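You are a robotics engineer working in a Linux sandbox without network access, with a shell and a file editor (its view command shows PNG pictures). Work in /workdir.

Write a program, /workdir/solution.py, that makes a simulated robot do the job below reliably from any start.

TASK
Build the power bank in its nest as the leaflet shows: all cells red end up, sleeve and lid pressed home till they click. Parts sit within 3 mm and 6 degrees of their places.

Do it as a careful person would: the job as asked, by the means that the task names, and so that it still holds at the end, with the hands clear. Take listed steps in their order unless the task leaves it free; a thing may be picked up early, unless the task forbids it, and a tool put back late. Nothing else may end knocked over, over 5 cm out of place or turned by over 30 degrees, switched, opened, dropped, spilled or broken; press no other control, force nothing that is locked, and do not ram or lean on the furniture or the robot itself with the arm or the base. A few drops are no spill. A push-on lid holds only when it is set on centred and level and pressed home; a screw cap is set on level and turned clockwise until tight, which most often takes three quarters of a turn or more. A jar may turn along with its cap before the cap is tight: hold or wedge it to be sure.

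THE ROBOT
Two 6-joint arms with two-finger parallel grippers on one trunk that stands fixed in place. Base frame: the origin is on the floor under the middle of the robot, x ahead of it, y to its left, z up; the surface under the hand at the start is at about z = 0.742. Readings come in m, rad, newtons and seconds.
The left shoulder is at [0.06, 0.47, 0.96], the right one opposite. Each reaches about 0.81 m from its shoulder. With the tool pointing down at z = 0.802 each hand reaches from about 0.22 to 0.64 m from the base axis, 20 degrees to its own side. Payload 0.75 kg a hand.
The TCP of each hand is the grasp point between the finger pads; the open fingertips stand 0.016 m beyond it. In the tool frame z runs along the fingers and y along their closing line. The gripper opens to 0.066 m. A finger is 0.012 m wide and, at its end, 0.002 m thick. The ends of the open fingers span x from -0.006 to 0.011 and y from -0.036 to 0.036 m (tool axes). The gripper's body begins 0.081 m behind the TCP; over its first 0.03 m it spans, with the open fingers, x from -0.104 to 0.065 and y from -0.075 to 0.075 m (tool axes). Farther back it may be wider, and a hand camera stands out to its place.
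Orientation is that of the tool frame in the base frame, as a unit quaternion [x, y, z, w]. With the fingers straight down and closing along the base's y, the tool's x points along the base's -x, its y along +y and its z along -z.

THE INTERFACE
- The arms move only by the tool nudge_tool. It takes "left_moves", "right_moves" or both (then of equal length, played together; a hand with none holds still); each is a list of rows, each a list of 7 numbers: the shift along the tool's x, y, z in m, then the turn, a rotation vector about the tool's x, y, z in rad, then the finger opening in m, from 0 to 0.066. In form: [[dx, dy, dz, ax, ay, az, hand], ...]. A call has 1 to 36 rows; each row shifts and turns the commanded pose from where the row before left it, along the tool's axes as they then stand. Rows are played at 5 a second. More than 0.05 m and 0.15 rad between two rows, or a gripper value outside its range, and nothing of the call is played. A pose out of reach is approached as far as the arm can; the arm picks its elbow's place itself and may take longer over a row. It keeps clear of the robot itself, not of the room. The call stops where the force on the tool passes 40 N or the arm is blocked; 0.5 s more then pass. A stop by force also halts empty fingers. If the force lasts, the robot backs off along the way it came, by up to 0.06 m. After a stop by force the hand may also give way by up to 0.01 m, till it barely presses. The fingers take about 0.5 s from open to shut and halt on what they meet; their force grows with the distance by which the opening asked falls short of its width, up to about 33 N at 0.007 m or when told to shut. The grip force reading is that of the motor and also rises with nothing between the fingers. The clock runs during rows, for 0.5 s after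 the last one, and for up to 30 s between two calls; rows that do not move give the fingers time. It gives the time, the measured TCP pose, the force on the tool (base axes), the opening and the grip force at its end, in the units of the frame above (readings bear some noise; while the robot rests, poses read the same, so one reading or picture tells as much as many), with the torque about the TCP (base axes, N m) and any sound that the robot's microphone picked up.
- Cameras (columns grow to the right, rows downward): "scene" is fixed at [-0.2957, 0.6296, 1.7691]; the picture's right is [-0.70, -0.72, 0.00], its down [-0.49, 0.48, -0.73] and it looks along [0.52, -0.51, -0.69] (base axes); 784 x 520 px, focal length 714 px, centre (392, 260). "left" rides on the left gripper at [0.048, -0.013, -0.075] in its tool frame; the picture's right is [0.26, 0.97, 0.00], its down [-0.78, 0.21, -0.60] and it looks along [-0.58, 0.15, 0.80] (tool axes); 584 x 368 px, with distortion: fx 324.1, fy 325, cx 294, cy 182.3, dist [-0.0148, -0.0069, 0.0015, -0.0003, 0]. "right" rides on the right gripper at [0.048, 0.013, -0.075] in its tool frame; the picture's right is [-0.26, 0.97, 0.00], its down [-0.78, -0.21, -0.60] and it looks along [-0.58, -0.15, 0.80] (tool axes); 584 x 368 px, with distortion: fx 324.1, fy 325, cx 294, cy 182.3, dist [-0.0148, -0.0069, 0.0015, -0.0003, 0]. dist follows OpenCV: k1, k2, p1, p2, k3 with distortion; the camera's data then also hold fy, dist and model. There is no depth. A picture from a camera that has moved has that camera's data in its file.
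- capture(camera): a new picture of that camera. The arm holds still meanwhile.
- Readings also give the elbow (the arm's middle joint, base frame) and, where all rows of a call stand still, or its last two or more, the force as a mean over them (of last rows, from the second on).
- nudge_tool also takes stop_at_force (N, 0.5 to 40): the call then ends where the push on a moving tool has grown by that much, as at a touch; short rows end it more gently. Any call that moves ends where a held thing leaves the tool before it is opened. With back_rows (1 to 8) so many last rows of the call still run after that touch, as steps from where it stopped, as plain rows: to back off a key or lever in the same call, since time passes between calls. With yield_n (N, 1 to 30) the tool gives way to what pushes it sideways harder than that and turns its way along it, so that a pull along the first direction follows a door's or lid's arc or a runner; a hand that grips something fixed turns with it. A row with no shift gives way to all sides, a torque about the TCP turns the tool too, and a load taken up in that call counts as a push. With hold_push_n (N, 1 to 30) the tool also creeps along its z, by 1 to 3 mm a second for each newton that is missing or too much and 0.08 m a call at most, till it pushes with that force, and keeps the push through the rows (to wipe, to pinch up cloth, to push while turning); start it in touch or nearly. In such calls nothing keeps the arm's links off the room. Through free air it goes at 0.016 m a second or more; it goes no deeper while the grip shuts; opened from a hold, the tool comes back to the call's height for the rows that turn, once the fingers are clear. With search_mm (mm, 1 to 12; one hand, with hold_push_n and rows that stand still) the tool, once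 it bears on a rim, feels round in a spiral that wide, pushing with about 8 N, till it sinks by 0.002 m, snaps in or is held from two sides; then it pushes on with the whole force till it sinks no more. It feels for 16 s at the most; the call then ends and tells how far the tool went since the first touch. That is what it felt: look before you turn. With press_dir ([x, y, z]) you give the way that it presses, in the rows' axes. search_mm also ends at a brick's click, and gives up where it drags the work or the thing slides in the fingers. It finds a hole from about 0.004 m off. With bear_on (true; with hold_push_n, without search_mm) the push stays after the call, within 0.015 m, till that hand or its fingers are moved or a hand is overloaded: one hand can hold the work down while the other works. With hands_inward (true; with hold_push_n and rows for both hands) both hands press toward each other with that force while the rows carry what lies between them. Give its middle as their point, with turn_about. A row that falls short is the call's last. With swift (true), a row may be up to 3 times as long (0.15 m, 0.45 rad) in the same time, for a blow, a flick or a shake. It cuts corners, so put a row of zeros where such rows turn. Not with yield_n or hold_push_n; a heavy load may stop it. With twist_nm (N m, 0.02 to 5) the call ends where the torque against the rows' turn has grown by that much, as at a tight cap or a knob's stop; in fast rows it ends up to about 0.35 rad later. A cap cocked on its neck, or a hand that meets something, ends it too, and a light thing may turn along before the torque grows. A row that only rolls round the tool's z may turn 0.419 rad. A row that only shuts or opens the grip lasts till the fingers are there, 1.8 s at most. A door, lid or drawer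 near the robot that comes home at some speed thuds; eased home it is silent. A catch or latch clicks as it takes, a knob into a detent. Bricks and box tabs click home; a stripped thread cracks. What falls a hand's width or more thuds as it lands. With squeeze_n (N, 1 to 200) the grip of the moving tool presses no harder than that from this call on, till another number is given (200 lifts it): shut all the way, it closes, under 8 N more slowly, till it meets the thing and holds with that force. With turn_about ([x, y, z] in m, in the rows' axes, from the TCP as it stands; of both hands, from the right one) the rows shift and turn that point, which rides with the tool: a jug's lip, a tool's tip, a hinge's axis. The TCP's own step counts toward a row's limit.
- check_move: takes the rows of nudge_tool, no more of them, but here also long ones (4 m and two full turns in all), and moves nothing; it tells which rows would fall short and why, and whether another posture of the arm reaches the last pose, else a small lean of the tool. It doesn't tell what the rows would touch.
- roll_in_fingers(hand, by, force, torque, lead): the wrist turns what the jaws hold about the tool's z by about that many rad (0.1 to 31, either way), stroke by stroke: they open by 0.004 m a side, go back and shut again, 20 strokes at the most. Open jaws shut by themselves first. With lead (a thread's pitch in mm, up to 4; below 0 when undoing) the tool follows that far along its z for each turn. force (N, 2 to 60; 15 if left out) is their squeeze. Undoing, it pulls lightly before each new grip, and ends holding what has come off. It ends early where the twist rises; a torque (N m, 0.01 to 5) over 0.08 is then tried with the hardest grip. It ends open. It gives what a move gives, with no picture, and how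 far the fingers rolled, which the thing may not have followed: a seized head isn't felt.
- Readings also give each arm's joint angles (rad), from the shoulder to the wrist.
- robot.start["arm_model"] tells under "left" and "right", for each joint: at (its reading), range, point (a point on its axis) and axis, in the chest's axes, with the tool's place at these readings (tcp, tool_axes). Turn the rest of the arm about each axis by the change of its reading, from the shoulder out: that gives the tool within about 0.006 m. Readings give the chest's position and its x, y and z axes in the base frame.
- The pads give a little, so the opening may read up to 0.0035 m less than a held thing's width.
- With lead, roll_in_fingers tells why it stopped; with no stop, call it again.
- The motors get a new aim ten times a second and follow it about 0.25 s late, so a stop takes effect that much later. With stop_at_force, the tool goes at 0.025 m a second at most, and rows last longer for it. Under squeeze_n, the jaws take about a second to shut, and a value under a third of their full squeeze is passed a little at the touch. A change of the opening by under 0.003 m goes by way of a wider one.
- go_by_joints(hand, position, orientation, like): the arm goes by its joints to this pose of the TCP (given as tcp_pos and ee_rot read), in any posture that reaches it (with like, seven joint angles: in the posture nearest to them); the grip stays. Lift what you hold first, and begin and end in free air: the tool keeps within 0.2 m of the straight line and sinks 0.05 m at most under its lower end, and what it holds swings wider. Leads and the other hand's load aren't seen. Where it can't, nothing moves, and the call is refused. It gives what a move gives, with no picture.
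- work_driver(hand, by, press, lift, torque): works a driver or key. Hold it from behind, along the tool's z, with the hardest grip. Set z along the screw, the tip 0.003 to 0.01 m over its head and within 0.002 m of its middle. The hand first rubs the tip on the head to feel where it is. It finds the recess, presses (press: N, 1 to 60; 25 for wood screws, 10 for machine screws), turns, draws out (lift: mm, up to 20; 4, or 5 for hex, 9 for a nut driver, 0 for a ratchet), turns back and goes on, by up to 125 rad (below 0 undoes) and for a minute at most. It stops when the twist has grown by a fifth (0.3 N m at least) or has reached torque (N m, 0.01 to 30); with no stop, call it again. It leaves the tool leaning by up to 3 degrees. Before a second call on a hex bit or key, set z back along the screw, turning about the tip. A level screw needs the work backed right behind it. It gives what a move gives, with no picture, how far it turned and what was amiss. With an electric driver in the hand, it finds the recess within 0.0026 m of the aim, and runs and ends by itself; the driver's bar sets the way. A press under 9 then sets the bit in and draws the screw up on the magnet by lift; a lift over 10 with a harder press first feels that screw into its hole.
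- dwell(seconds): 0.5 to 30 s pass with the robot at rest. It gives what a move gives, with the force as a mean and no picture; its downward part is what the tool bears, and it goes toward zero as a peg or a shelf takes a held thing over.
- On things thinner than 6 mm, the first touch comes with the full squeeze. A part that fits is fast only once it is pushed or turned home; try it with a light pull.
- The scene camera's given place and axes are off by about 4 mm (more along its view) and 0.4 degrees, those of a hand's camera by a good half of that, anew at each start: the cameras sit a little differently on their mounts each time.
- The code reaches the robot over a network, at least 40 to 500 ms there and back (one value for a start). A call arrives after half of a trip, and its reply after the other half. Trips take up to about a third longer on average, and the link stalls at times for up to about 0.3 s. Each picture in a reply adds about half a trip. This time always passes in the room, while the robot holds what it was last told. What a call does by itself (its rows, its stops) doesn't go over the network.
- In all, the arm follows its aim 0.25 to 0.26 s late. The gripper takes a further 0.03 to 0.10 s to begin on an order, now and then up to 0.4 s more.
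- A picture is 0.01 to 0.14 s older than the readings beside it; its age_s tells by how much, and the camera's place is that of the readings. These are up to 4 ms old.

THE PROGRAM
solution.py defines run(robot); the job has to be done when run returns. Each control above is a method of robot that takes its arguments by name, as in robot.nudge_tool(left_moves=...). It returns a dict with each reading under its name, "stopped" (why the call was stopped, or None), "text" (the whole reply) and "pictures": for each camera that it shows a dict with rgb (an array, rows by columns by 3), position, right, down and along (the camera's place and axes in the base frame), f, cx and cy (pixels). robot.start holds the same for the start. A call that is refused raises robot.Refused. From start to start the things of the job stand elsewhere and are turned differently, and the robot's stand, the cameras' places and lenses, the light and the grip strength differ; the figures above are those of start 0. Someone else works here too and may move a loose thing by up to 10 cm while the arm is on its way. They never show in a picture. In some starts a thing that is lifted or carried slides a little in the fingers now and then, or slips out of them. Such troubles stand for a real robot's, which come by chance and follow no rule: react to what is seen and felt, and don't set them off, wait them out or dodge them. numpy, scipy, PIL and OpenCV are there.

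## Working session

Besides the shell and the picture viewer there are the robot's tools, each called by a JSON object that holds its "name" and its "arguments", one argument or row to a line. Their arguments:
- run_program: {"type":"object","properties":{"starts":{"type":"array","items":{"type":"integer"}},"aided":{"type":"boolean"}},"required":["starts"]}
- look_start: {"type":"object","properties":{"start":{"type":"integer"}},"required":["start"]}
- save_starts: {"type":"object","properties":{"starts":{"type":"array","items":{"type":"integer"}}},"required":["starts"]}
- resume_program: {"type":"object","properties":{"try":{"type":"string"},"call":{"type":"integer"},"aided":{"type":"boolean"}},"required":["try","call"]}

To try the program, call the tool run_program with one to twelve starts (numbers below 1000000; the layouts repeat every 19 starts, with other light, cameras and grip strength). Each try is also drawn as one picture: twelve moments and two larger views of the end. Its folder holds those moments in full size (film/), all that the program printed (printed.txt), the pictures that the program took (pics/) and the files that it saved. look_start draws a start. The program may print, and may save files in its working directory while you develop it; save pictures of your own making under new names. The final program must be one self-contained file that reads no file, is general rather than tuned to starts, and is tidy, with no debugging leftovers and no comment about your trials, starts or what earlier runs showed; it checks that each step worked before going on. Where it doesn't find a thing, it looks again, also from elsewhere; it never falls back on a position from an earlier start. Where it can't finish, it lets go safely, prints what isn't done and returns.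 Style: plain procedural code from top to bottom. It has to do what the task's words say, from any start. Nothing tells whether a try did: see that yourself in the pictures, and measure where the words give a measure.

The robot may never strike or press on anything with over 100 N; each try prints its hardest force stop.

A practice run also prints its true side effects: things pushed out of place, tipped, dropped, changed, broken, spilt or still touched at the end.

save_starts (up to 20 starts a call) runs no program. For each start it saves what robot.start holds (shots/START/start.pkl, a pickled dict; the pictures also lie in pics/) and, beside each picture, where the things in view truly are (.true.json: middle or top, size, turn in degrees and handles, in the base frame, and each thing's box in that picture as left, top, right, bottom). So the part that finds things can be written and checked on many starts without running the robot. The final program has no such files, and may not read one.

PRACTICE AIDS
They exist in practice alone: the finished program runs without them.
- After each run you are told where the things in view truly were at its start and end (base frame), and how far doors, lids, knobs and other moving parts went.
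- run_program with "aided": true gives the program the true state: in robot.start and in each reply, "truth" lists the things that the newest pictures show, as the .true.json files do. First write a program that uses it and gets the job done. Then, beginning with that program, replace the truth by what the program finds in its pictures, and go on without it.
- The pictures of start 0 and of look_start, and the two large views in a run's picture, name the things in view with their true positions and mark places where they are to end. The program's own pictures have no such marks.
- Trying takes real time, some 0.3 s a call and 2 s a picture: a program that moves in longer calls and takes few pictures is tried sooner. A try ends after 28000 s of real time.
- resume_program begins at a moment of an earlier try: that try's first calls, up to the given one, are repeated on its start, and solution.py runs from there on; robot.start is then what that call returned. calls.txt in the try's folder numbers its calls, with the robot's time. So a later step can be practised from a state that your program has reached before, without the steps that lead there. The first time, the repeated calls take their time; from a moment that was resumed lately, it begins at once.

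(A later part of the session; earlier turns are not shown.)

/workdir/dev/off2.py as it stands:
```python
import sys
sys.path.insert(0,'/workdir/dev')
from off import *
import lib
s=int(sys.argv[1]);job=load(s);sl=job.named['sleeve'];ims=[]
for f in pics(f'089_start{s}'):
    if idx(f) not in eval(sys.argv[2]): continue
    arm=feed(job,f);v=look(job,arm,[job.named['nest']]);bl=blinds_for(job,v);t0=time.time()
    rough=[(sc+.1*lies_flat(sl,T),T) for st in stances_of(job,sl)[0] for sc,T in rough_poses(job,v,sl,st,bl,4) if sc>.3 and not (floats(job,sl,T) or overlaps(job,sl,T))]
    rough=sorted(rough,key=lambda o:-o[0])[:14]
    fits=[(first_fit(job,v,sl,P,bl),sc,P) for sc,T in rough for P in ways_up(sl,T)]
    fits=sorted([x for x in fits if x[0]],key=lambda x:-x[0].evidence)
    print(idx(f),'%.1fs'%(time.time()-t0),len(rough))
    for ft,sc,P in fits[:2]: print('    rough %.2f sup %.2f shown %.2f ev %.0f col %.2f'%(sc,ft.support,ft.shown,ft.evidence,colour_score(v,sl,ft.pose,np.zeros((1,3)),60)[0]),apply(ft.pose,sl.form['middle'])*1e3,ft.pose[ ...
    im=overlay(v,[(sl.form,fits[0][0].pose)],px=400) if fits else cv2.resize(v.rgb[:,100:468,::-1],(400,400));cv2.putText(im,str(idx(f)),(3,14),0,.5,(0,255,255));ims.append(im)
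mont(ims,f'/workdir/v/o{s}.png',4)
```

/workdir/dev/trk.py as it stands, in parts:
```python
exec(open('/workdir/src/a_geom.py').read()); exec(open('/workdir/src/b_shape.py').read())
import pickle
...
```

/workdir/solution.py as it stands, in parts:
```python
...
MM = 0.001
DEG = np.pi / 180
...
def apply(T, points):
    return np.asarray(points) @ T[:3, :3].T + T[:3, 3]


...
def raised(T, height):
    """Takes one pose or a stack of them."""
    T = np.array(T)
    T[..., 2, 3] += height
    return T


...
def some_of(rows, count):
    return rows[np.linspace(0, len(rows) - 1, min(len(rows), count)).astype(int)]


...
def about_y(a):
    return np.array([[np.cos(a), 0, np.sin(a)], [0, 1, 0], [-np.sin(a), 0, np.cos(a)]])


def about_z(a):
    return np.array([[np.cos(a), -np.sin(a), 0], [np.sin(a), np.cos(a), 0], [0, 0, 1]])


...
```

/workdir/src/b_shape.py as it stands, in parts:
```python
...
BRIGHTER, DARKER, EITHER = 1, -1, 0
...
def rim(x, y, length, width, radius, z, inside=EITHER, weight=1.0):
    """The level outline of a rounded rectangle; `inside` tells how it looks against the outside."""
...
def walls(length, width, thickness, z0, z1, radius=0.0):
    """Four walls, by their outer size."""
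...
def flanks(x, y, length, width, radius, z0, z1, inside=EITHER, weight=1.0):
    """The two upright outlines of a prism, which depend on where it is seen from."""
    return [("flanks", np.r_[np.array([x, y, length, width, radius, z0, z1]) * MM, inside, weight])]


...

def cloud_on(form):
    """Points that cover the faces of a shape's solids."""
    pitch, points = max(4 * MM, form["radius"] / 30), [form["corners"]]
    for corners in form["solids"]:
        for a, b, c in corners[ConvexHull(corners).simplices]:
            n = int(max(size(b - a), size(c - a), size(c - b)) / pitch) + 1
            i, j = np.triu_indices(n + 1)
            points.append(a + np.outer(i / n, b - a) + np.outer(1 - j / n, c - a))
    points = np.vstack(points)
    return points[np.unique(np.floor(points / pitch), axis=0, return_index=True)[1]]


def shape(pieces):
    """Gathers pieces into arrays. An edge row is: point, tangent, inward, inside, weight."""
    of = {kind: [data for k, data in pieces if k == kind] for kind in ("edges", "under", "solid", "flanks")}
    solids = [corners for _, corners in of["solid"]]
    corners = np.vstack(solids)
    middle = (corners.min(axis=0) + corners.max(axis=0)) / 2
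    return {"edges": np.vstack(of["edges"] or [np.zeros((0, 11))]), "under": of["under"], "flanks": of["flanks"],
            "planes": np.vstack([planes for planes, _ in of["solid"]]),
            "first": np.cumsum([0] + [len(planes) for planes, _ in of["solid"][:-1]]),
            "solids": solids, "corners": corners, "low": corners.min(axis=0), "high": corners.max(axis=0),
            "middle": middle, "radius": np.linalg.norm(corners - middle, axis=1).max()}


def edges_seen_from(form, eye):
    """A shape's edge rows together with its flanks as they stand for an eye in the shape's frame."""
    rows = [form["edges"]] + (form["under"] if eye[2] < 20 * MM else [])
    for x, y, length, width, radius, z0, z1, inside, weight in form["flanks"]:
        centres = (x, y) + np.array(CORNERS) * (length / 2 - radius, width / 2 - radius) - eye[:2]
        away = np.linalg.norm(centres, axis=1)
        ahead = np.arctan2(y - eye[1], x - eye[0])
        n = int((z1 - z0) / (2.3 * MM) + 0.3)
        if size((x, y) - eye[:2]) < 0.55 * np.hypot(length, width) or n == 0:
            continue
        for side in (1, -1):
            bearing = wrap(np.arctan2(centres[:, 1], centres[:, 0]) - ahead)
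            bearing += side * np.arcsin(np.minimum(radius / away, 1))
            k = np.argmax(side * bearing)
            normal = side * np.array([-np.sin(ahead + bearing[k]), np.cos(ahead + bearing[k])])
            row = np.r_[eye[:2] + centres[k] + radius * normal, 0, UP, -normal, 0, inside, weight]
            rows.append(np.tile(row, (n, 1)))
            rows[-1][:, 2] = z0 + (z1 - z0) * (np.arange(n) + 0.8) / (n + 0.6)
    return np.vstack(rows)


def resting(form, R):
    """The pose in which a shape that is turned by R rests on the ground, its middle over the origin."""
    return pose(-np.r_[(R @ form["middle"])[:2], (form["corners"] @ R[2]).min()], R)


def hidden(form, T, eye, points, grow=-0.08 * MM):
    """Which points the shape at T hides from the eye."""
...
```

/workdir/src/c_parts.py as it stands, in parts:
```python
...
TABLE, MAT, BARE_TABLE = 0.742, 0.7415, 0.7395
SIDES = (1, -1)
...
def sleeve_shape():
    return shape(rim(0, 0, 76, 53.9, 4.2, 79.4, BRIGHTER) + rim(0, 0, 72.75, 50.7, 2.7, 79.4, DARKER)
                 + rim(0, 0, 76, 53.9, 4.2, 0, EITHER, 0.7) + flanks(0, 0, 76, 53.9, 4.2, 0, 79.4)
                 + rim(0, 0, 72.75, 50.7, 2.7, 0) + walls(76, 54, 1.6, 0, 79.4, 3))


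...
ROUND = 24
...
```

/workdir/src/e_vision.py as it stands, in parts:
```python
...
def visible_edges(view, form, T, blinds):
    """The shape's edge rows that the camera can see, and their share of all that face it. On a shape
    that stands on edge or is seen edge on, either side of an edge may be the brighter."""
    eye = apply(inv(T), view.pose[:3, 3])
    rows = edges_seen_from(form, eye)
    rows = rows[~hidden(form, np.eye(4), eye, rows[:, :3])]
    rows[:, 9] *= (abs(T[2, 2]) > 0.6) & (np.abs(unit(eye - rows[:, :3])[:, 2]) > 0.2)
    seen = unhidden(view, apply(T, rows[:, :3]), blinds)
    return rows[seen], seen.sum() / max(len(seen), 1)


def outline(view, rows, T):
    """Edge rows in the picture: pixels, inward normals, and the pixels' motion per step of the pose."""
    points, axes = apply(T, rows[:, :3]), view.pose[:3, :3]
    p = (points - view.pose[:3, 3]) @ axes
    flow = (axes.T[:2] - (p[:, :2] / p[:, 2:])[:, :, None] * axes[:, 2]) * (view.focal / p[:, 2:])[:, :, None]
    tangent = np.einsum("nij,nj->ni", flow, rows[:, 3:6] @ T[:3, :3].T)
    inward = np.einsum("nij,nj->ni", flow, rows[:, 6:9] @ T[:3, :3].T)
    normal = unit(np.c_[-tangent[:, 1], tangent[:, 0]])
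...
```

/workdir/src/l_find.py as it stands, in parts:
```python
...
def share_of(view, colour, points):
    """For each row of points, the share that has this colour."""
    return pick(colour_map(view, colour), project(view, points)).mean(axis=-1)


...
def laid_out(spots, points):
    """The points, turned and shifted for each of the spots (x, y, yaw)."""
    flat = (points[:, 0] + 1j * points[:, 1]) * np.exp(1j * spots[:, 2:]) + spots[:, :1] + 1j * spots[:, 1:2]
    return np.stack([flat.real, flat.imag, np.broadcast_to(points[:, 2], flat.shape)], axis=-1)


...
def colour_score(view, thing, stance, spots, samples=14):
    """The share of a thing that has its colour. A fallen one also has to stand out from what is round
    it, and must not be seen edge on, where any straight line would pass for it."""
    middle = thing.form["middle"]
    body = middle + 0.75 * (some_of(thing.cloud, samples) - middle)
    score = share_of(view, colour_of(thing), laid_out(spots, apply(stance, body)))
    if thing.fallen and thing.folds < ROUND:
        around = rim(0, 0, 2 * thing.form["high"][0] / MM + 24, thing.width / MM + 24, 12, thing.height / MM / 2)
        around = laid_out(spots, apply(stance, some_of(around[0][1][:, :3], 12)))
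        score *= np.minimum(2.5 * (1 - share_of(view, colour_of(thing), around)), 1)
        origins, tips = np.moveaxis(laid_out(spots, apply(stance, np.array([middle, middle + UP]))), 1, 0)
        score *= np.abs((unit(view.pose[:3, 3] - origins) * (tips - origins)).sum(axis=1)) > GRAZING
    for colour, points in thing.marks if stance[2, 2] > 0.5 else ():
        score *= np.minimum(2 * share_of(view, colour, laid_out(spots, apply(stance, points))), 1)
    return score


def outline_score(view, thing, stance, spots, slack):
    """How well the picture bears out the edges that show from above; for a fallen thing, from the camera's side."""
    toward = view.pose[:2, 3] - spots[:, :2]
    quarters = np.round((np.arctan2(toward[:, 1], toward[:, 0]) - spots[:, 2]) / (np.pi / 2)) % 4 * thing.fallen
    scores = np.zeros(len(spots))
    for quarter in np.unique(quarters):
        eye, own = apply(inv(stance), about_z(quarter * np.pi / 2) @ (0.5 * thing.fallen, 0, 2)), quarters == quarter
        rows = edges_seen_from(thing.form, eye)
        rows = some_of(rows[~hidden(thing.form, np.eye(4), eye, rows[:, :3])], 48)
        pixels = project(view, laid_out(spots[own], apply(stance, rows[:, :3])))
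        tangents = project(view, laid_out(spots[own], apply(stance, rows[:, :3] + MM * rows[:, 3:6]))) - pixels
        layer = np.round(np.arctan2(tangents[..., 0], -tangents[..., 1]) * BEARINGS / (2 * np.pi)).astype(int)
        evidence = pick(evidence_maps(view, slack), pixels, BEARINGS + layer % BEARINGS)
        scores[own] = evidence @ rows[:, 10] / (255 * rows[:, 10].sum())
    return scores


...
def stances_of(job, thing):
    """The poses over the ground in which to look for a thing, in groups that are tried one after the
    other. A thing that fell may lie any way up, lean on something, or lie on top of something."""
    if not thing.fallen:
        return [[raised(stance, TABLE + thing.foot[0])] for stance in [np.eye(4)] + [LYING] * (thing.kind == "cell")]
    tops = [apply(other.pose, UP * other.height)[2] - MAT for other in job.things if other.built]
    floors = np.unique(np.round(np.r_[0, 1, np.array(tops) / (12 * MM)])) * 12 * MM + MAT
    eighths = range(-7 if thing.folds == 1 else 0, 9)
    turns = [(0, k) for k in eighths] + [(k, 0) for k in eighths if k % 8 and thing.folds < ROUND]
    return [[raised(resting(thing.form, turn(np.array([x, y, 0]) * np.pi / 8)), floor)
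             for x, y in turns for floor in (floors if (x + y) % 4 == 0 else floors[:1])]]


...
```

```bash
cd /workdir; rm -rf bak/src_f2; cp -r src bak/src_f2; python - <<'E'
import re
def sub(f,a,b):
    s=open(f).read(); assert s.count(a)==1,(f,a,s.count(a)); open(f,'w').write(s.replace(a,b))
sub('src/b_shape.py','''def cloud_on(form):''','''def when_lying(pieces):
    """Flanks that count only where the shape lies on its side."""
    return [("sides", data) for _, data in pieces]


def cloud_on(form):''')
sub('src/b_shape.py','''    of = {kind: [data for k, data in pieces if k == kind] for kind in ("edges", "under", "solid", "flanks")}''',
'''    of = {kind: [data for k, data in pieces if k == kind] for kind in ("edges", "under", "solid", "flanks", "sides")}''')
sub('src/b_shape.py','''            "planes": np.vstack(''','''            "sides": of["sides"], "planes": np.vstack(''')
sub('src/b_shape.py','''def edges_seen_from(form, eye):
    """A shape's edge rows together with its flanks as they stand for an eye in the shape's frame."""
    rows = [form["edges"]] + (form["under"] if eye[2] < 20 * MM else [])
    for x, y, length, width, radius, z0, z1, inside, weight in form["flanks"]:''','''def flanks_seen_from(prisms, eye):
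    rows = []
    for x, y, length, width, radius, z0, z1, inside, weight in prisms:''')
sub('src/b_shape.py','''    return np.vstack(rows)
''','''    return rows


def edges_seen_from(form, T, eye):
    """The edge rows of a shape at T that it does not hide itself from an eye, which is given in its own frame."""
    rows = [form["edges"]] + (form["under"] if eye[2] < 20 * MM else [])
    rows = np.vstack(rows + flanks_seen_from(form["flanks"], eye))
    sides = flanks_seen_from(form["sides"], eye) if abs(T[2, 2]) < 0.8 else []
    return np.vstack([rows[~hidden(form, np.eye(4), eye, rows[:, :3])]] + sides)
''')
sub('src/e_vision.py','''    rows = edges_seen_from(form, eye)
    rows = rows[~hidden(form, np.eye(4), eye, rows[:, :3])]
''','''    rows = edges_seen_from(form, T, eye)
''')
sub('src/l_find.py','''        rows = edges_seen_from(thing.form, eye)
        rows = some_of(rows[~hidden(thing.form, np.eye(4), eye, rows[:, :3])], 48)
''','''        rows = some_of(edges_seen_from(thing.form, stance, eye), 48)
''')
sub('src/c_parts.py','''                 + rim(0, 0, 72.75, 50.7, 2.7, 0) + walls(76, 54, 1.6, 0, 79.4, 3))''','''                 + rim(0, 0, 72.75, 50.7, 2.7, 0) + walls(76, 54, 1.6, 0, 79.4, 3)
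                 + when_lying(flanks(0, 0, 76, 53.9, 4.2, 0, 79.4, EITHER, 1.5)))''')
sub('src/l_find.py','''    if thing.fallen and thing.folds < ROUND:
        around = rim(''','''    if thing.fallen and thing.kind == "sleeve":
        corners = middle + 1.25 * middle[2] * np.array(list(itertools.product((-0.96, 0.96), (-0.72, 0.72), SIDES)))
        score *= np.minimum(1.4 * (1 - share_of(view, thing.colour, laid_out(spots, apply(stance, corners)))), 1)
    elif thing.fallen and thing.folds < ROUND:
        around = rim(''')
sub('src/l_find.py','''    eighths = range(-7''','''    if thing.kind == "sleeve":
        rolls = [about_y(np.pi / 2 - pitch * DEG) @ about_z(roll * DEG) for roll in range(0, 180, 18) for pitch in (0, 18)]
        return [[raised(resting(thing.form, R), MAT + 4 * MM * k) for R in [np.eye(3)] + rolls for k in [0]]]
    eighths = range(-7''')
E
cat dev/mk.sh; cat dev/lib.py | head -30; dev/mk.sh; (python dev/off2.py 171 "[695,704,747,753,807,810,813,816]" > /tmp/a.txt 2>&1 & python dev/off2.py 172 "[744,765,778,791,809,833,869,875]" > /tmp/b.txt 2>&1; wait); cat /tmp/a.txt /tmp/b.txt; cp bak/final_2.py solution.py
```

```text
#!/bin/bash
cd /workdir
python - "$@" <<'P'
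import glob,sys,ast
s='\n\n\n'.join(open(f).read().strip('\n') for f in sorted(glob.glob('src/*.py'))+sys.argv[1:])+'\n'
ast.parse(s);open('solution.py','w').write(s)
P
import glob,pickle,json,time,sys,os
for _f in sorted(glob.glob('/workdir/src/*.py')): exec(compile(open(_f).read(),_f,'exec'))
sys.path.insert(0,'/workdir/dev')
from mont import mont
np.set_printoptions(precision=2,suppress=True,linewidth=200)
SC=np.repeat([MM,DEG],3)
def overlay(view,items,blinds=(),S=3,box=None,pad=12,px=520,gamma=0.8):
    im=cv2.resize((255*(view.rgb[:,:,::-1]/255)**gamma).astype('u1'),None,fx=S,fy=S,interpolation=cv2.INTER_CUBIC);U=[]
    for form,T in items:
        rows,_=visible_edges(view,form,T,[(f,t,0) for f,t in items if t is not T]+list(blinds));u=project(view,apply(T,rows[:,:3]))
        for p in u: cv2.circle(im,tuple(np.round(((p+.5)*S-.5)*8).astype(int)),9,(255,0,255),-1,cv2.LINE_AA,3)
        U.append(u)
    if box=='all': return cv2.resize(im,None,fx=px/im.shape[1],fy=px/im.shape[1],interpolation=cv2.INTER_AREA)[::-1,::-1].copy()
    U=np.vstack(U)
    if box is None: c=(U.min(0)+U.max(0))/2;r=np.ptp(U,axis=0).max()/2+pad
    else: c,r=np.array(box[:2]),box[2]
    A=np.array([[-1,0,(c[0]+r)*S],[0,-1,(c[1]+r)*S]])*(px/(2*r*S))
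    return cv2.warpAffine(im,A,(px,px),flags=cv2.INTER_AREA)
def bundle(build,par,free,views,Ts,iters=6,R=2.0):
    par=dict(par)
    for it in range(iters):
        form=build(par);forms=[build({**par,k:par[k]+1e-2}) for k in free]
        N=len(free)+6*len(views);H=np.eye(N)*1e-2;b=np.zeros(N);rs=[]
        for i,(v,T) in enumerate(zip(views,Ts)):
            eye=v.pose[:3,3];E=edges_seen_from(form,apply(inv(T),eye));P=apply(T,E[:,:3])
            ok=~hidden(form,T,eye,P)&unhidden(v,P,getattr(v,'blinds',()))
            u,n,mo=outline(v,E[ok],T)
            off,w=nearest_edges(v,u,n,E[ok,9],R);w=w*E[ok,10]/(1+(off/(R/3))**2)**2
            J=np.zeros((ok.sum(),N))
            for j,f in enumerate(forms):
695 3.8s 14
    rough 0.64 sup 0.84 shown 0.94 ev 229 col 0.92 [ 412.51 -439.75  786.03] [0.94 0.34 0.  ]
    rough 0.45 sup 0.84 shown 0.94 ev 229 col 0.91 [ 412.5  -439.74  786.05] [-0.94 -0.34  0.  ]
704 3.5s 14
    rough 0.66 sup 0.80 shown 1.00 ev 218 col 0.85 [ 412.36 -440.74  785.01] [-0.95  0.3   0.  ]
    rough 0.61 sup 0.80 shown 1.00 ev 218 col 0.88 [ 412.36 -440.77  784.98] [ 0.95 -0.3   0.  ]
747 3.5s 14
    rough 0.59 sup 0.83 shown 0.93 ev 224 col 0.91 [ 412.05 -439.84  786.18] [-0.94  0.34  0.  ]
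    rough 0.56 sup 0.83 shown 0.93 ev 223 col 0.91 [ 412.04 -439.85  786.2 ] [-0.94  0.34  0.  ]
753 4.5s 14
    rough 0.70 sup 0.67 shown 1.00 ev 125 col 0.95 [ 412.24 -439.14  785.88] [-0.95  0.32  0.01]
    rough 0.70 sup 0.68 shown 1.00 ev 124 col 0.90 [ 412.3  -439.1   785.97] [-0.95 -0.32 -0.01]
807 4.4s 14
    rough 0.77 sup 0.77 shown 1.00 ev 195 col 0.88 [ 412.64 -439.36  785.93] [0.95 0.32 0.  ]
    rough 0.78 sup 0.77 shown 1.00 ev 195 col 0.88 [ 412.65 -439.37  785.92] [-0.95 -0.32  0.  ]
810 4.1s 14
    rough 0.77 sup 0.93 shown 1.00 ev 166 col 0.93 [ 412.22 -439.66  786.23] [ 0.94  0.34 -0.01]
    rough 0.72 sup 0.93 shown 1.00 ev 165 col 0.92 [ 412.22 -439.64  786.26] [-0.94 -0.34 -0.01]
813 4.4s 14
    rough 0.69 sup 0.73 shown 1.00 ev 166 col 0.90 [ 412.11 -439.66  787.02] [0.95 0.31 0.01]
    rough 0.73 sup 0.73 shown 1.00 ev 163 col 0.91 [ 412.09 -439.65  787.03] [-0.95 -0.31  0.01]
816 3.7s 14
    rough 0.62 sup 0.84 shown 0.87 ev 223 col 0.92 [ 412.26 -439.52  787.25] [ 0.92 -0.39  0.  ]
    rough 0.70 sup 0.83 shown 0.84 ev 216 col 0.88 [ 412.26 -439.76  786.19] [-0.94  0.33  0.  ]
744 4.6s 14
    rough 0.46 sup 0.73 shown 0.94 ev 156 col 0.95 [ 442.75 -305.23  793.01] [-0.63  0.78  0.01]
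    rough 0.59 sup 0.73 shown 0.94 ev 151 col 0.85 [ 442.71 -305.3   792.88] [ 0.63 -0.78  0.01]
765 4.3s 14
    rough 0.56 sup 0.83 shown 0.99 ev 260 col 0.88 [ 443.09 -305.73  793.01] [0.64 0.76 0.  ]
    rough 0.56 sup 0.82 shown 0.99 ev 242 col 0.85 [ 443.1  -305.69  792.87] [ 0.65 -0.76 -0.01]
778 3.9s 14
    rough 0.61 sup 0.73 shown 0.97 ev 176 col 0.93 [ 433.27 -283.96  772.35] [ 0.46  0.85 -0.25]
    rough 0.57 sup 0.74 shown 0.89 ev 170 col 0.85 [ 434.2  -278.64  769.19] [-0.38 -0.89 -0.25]
791 4.0s 14
    rough 0.59 sup 0.61 shown 1.00 ev 71 col 1.00 [ 441.46 -301.82  788.16] [ 0.63 -0.78  0.  ]
    rough 0.65 sup 0.56 shown 1.00 ev 39 col 0.92 [ 442.73 -304.07  790.56] [ 0.6  -0.8  -0.03]
809 4.2s 14
    rough 0.52 sup 0.74 shown 0.90 ev 148 col 0.86 [ 432.07 -300.64  795.91] [-0.78  0.56  0.29]
    rough 0.52 sup 0.73 shown 0.90 ev 128 col 0.90 [ 432.05 -300.63  795.88] [-0.78 -0.56 -0.29]
833 3.9s 14
    rough 0.49 sup 0.67 shown 0.87 ev 96 col 0.78 [ 443.4  -306.    793.59] [-0.62 -0.78 -0.02]
    rough 0.49 sup 0.65 shown 0.87 ev 92 col 0.77 [ 443.65 -306.39  792.99] [-0.63  0.77  0.01]
869 4.5s 14
    rough 0.59 sup 0.91 shown 1.00 ev 326 col 0.98 [ 449.89 -303.97  786.59] [-0.52  0.85 -0.09]
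    rough 0.59 sup 0.90 shown 1.00 ev 300 col 0.93 [ 449.78 -304.08  786.78] [-0.52 -0.85  0.09]
875 4.1s 14
    rough 0.52 sup 0.76 shown 1.00 ev 177 col 0.95 [ 442.67 -305.42  793.03] [-0.62 -0.78 -0.02]
    rough 0.51 sup 0.76 shown 1.00 ev 177 col 0.93 [ 442.66 -305.41  793.04] [ 0.62  0.78 -0.02]
```

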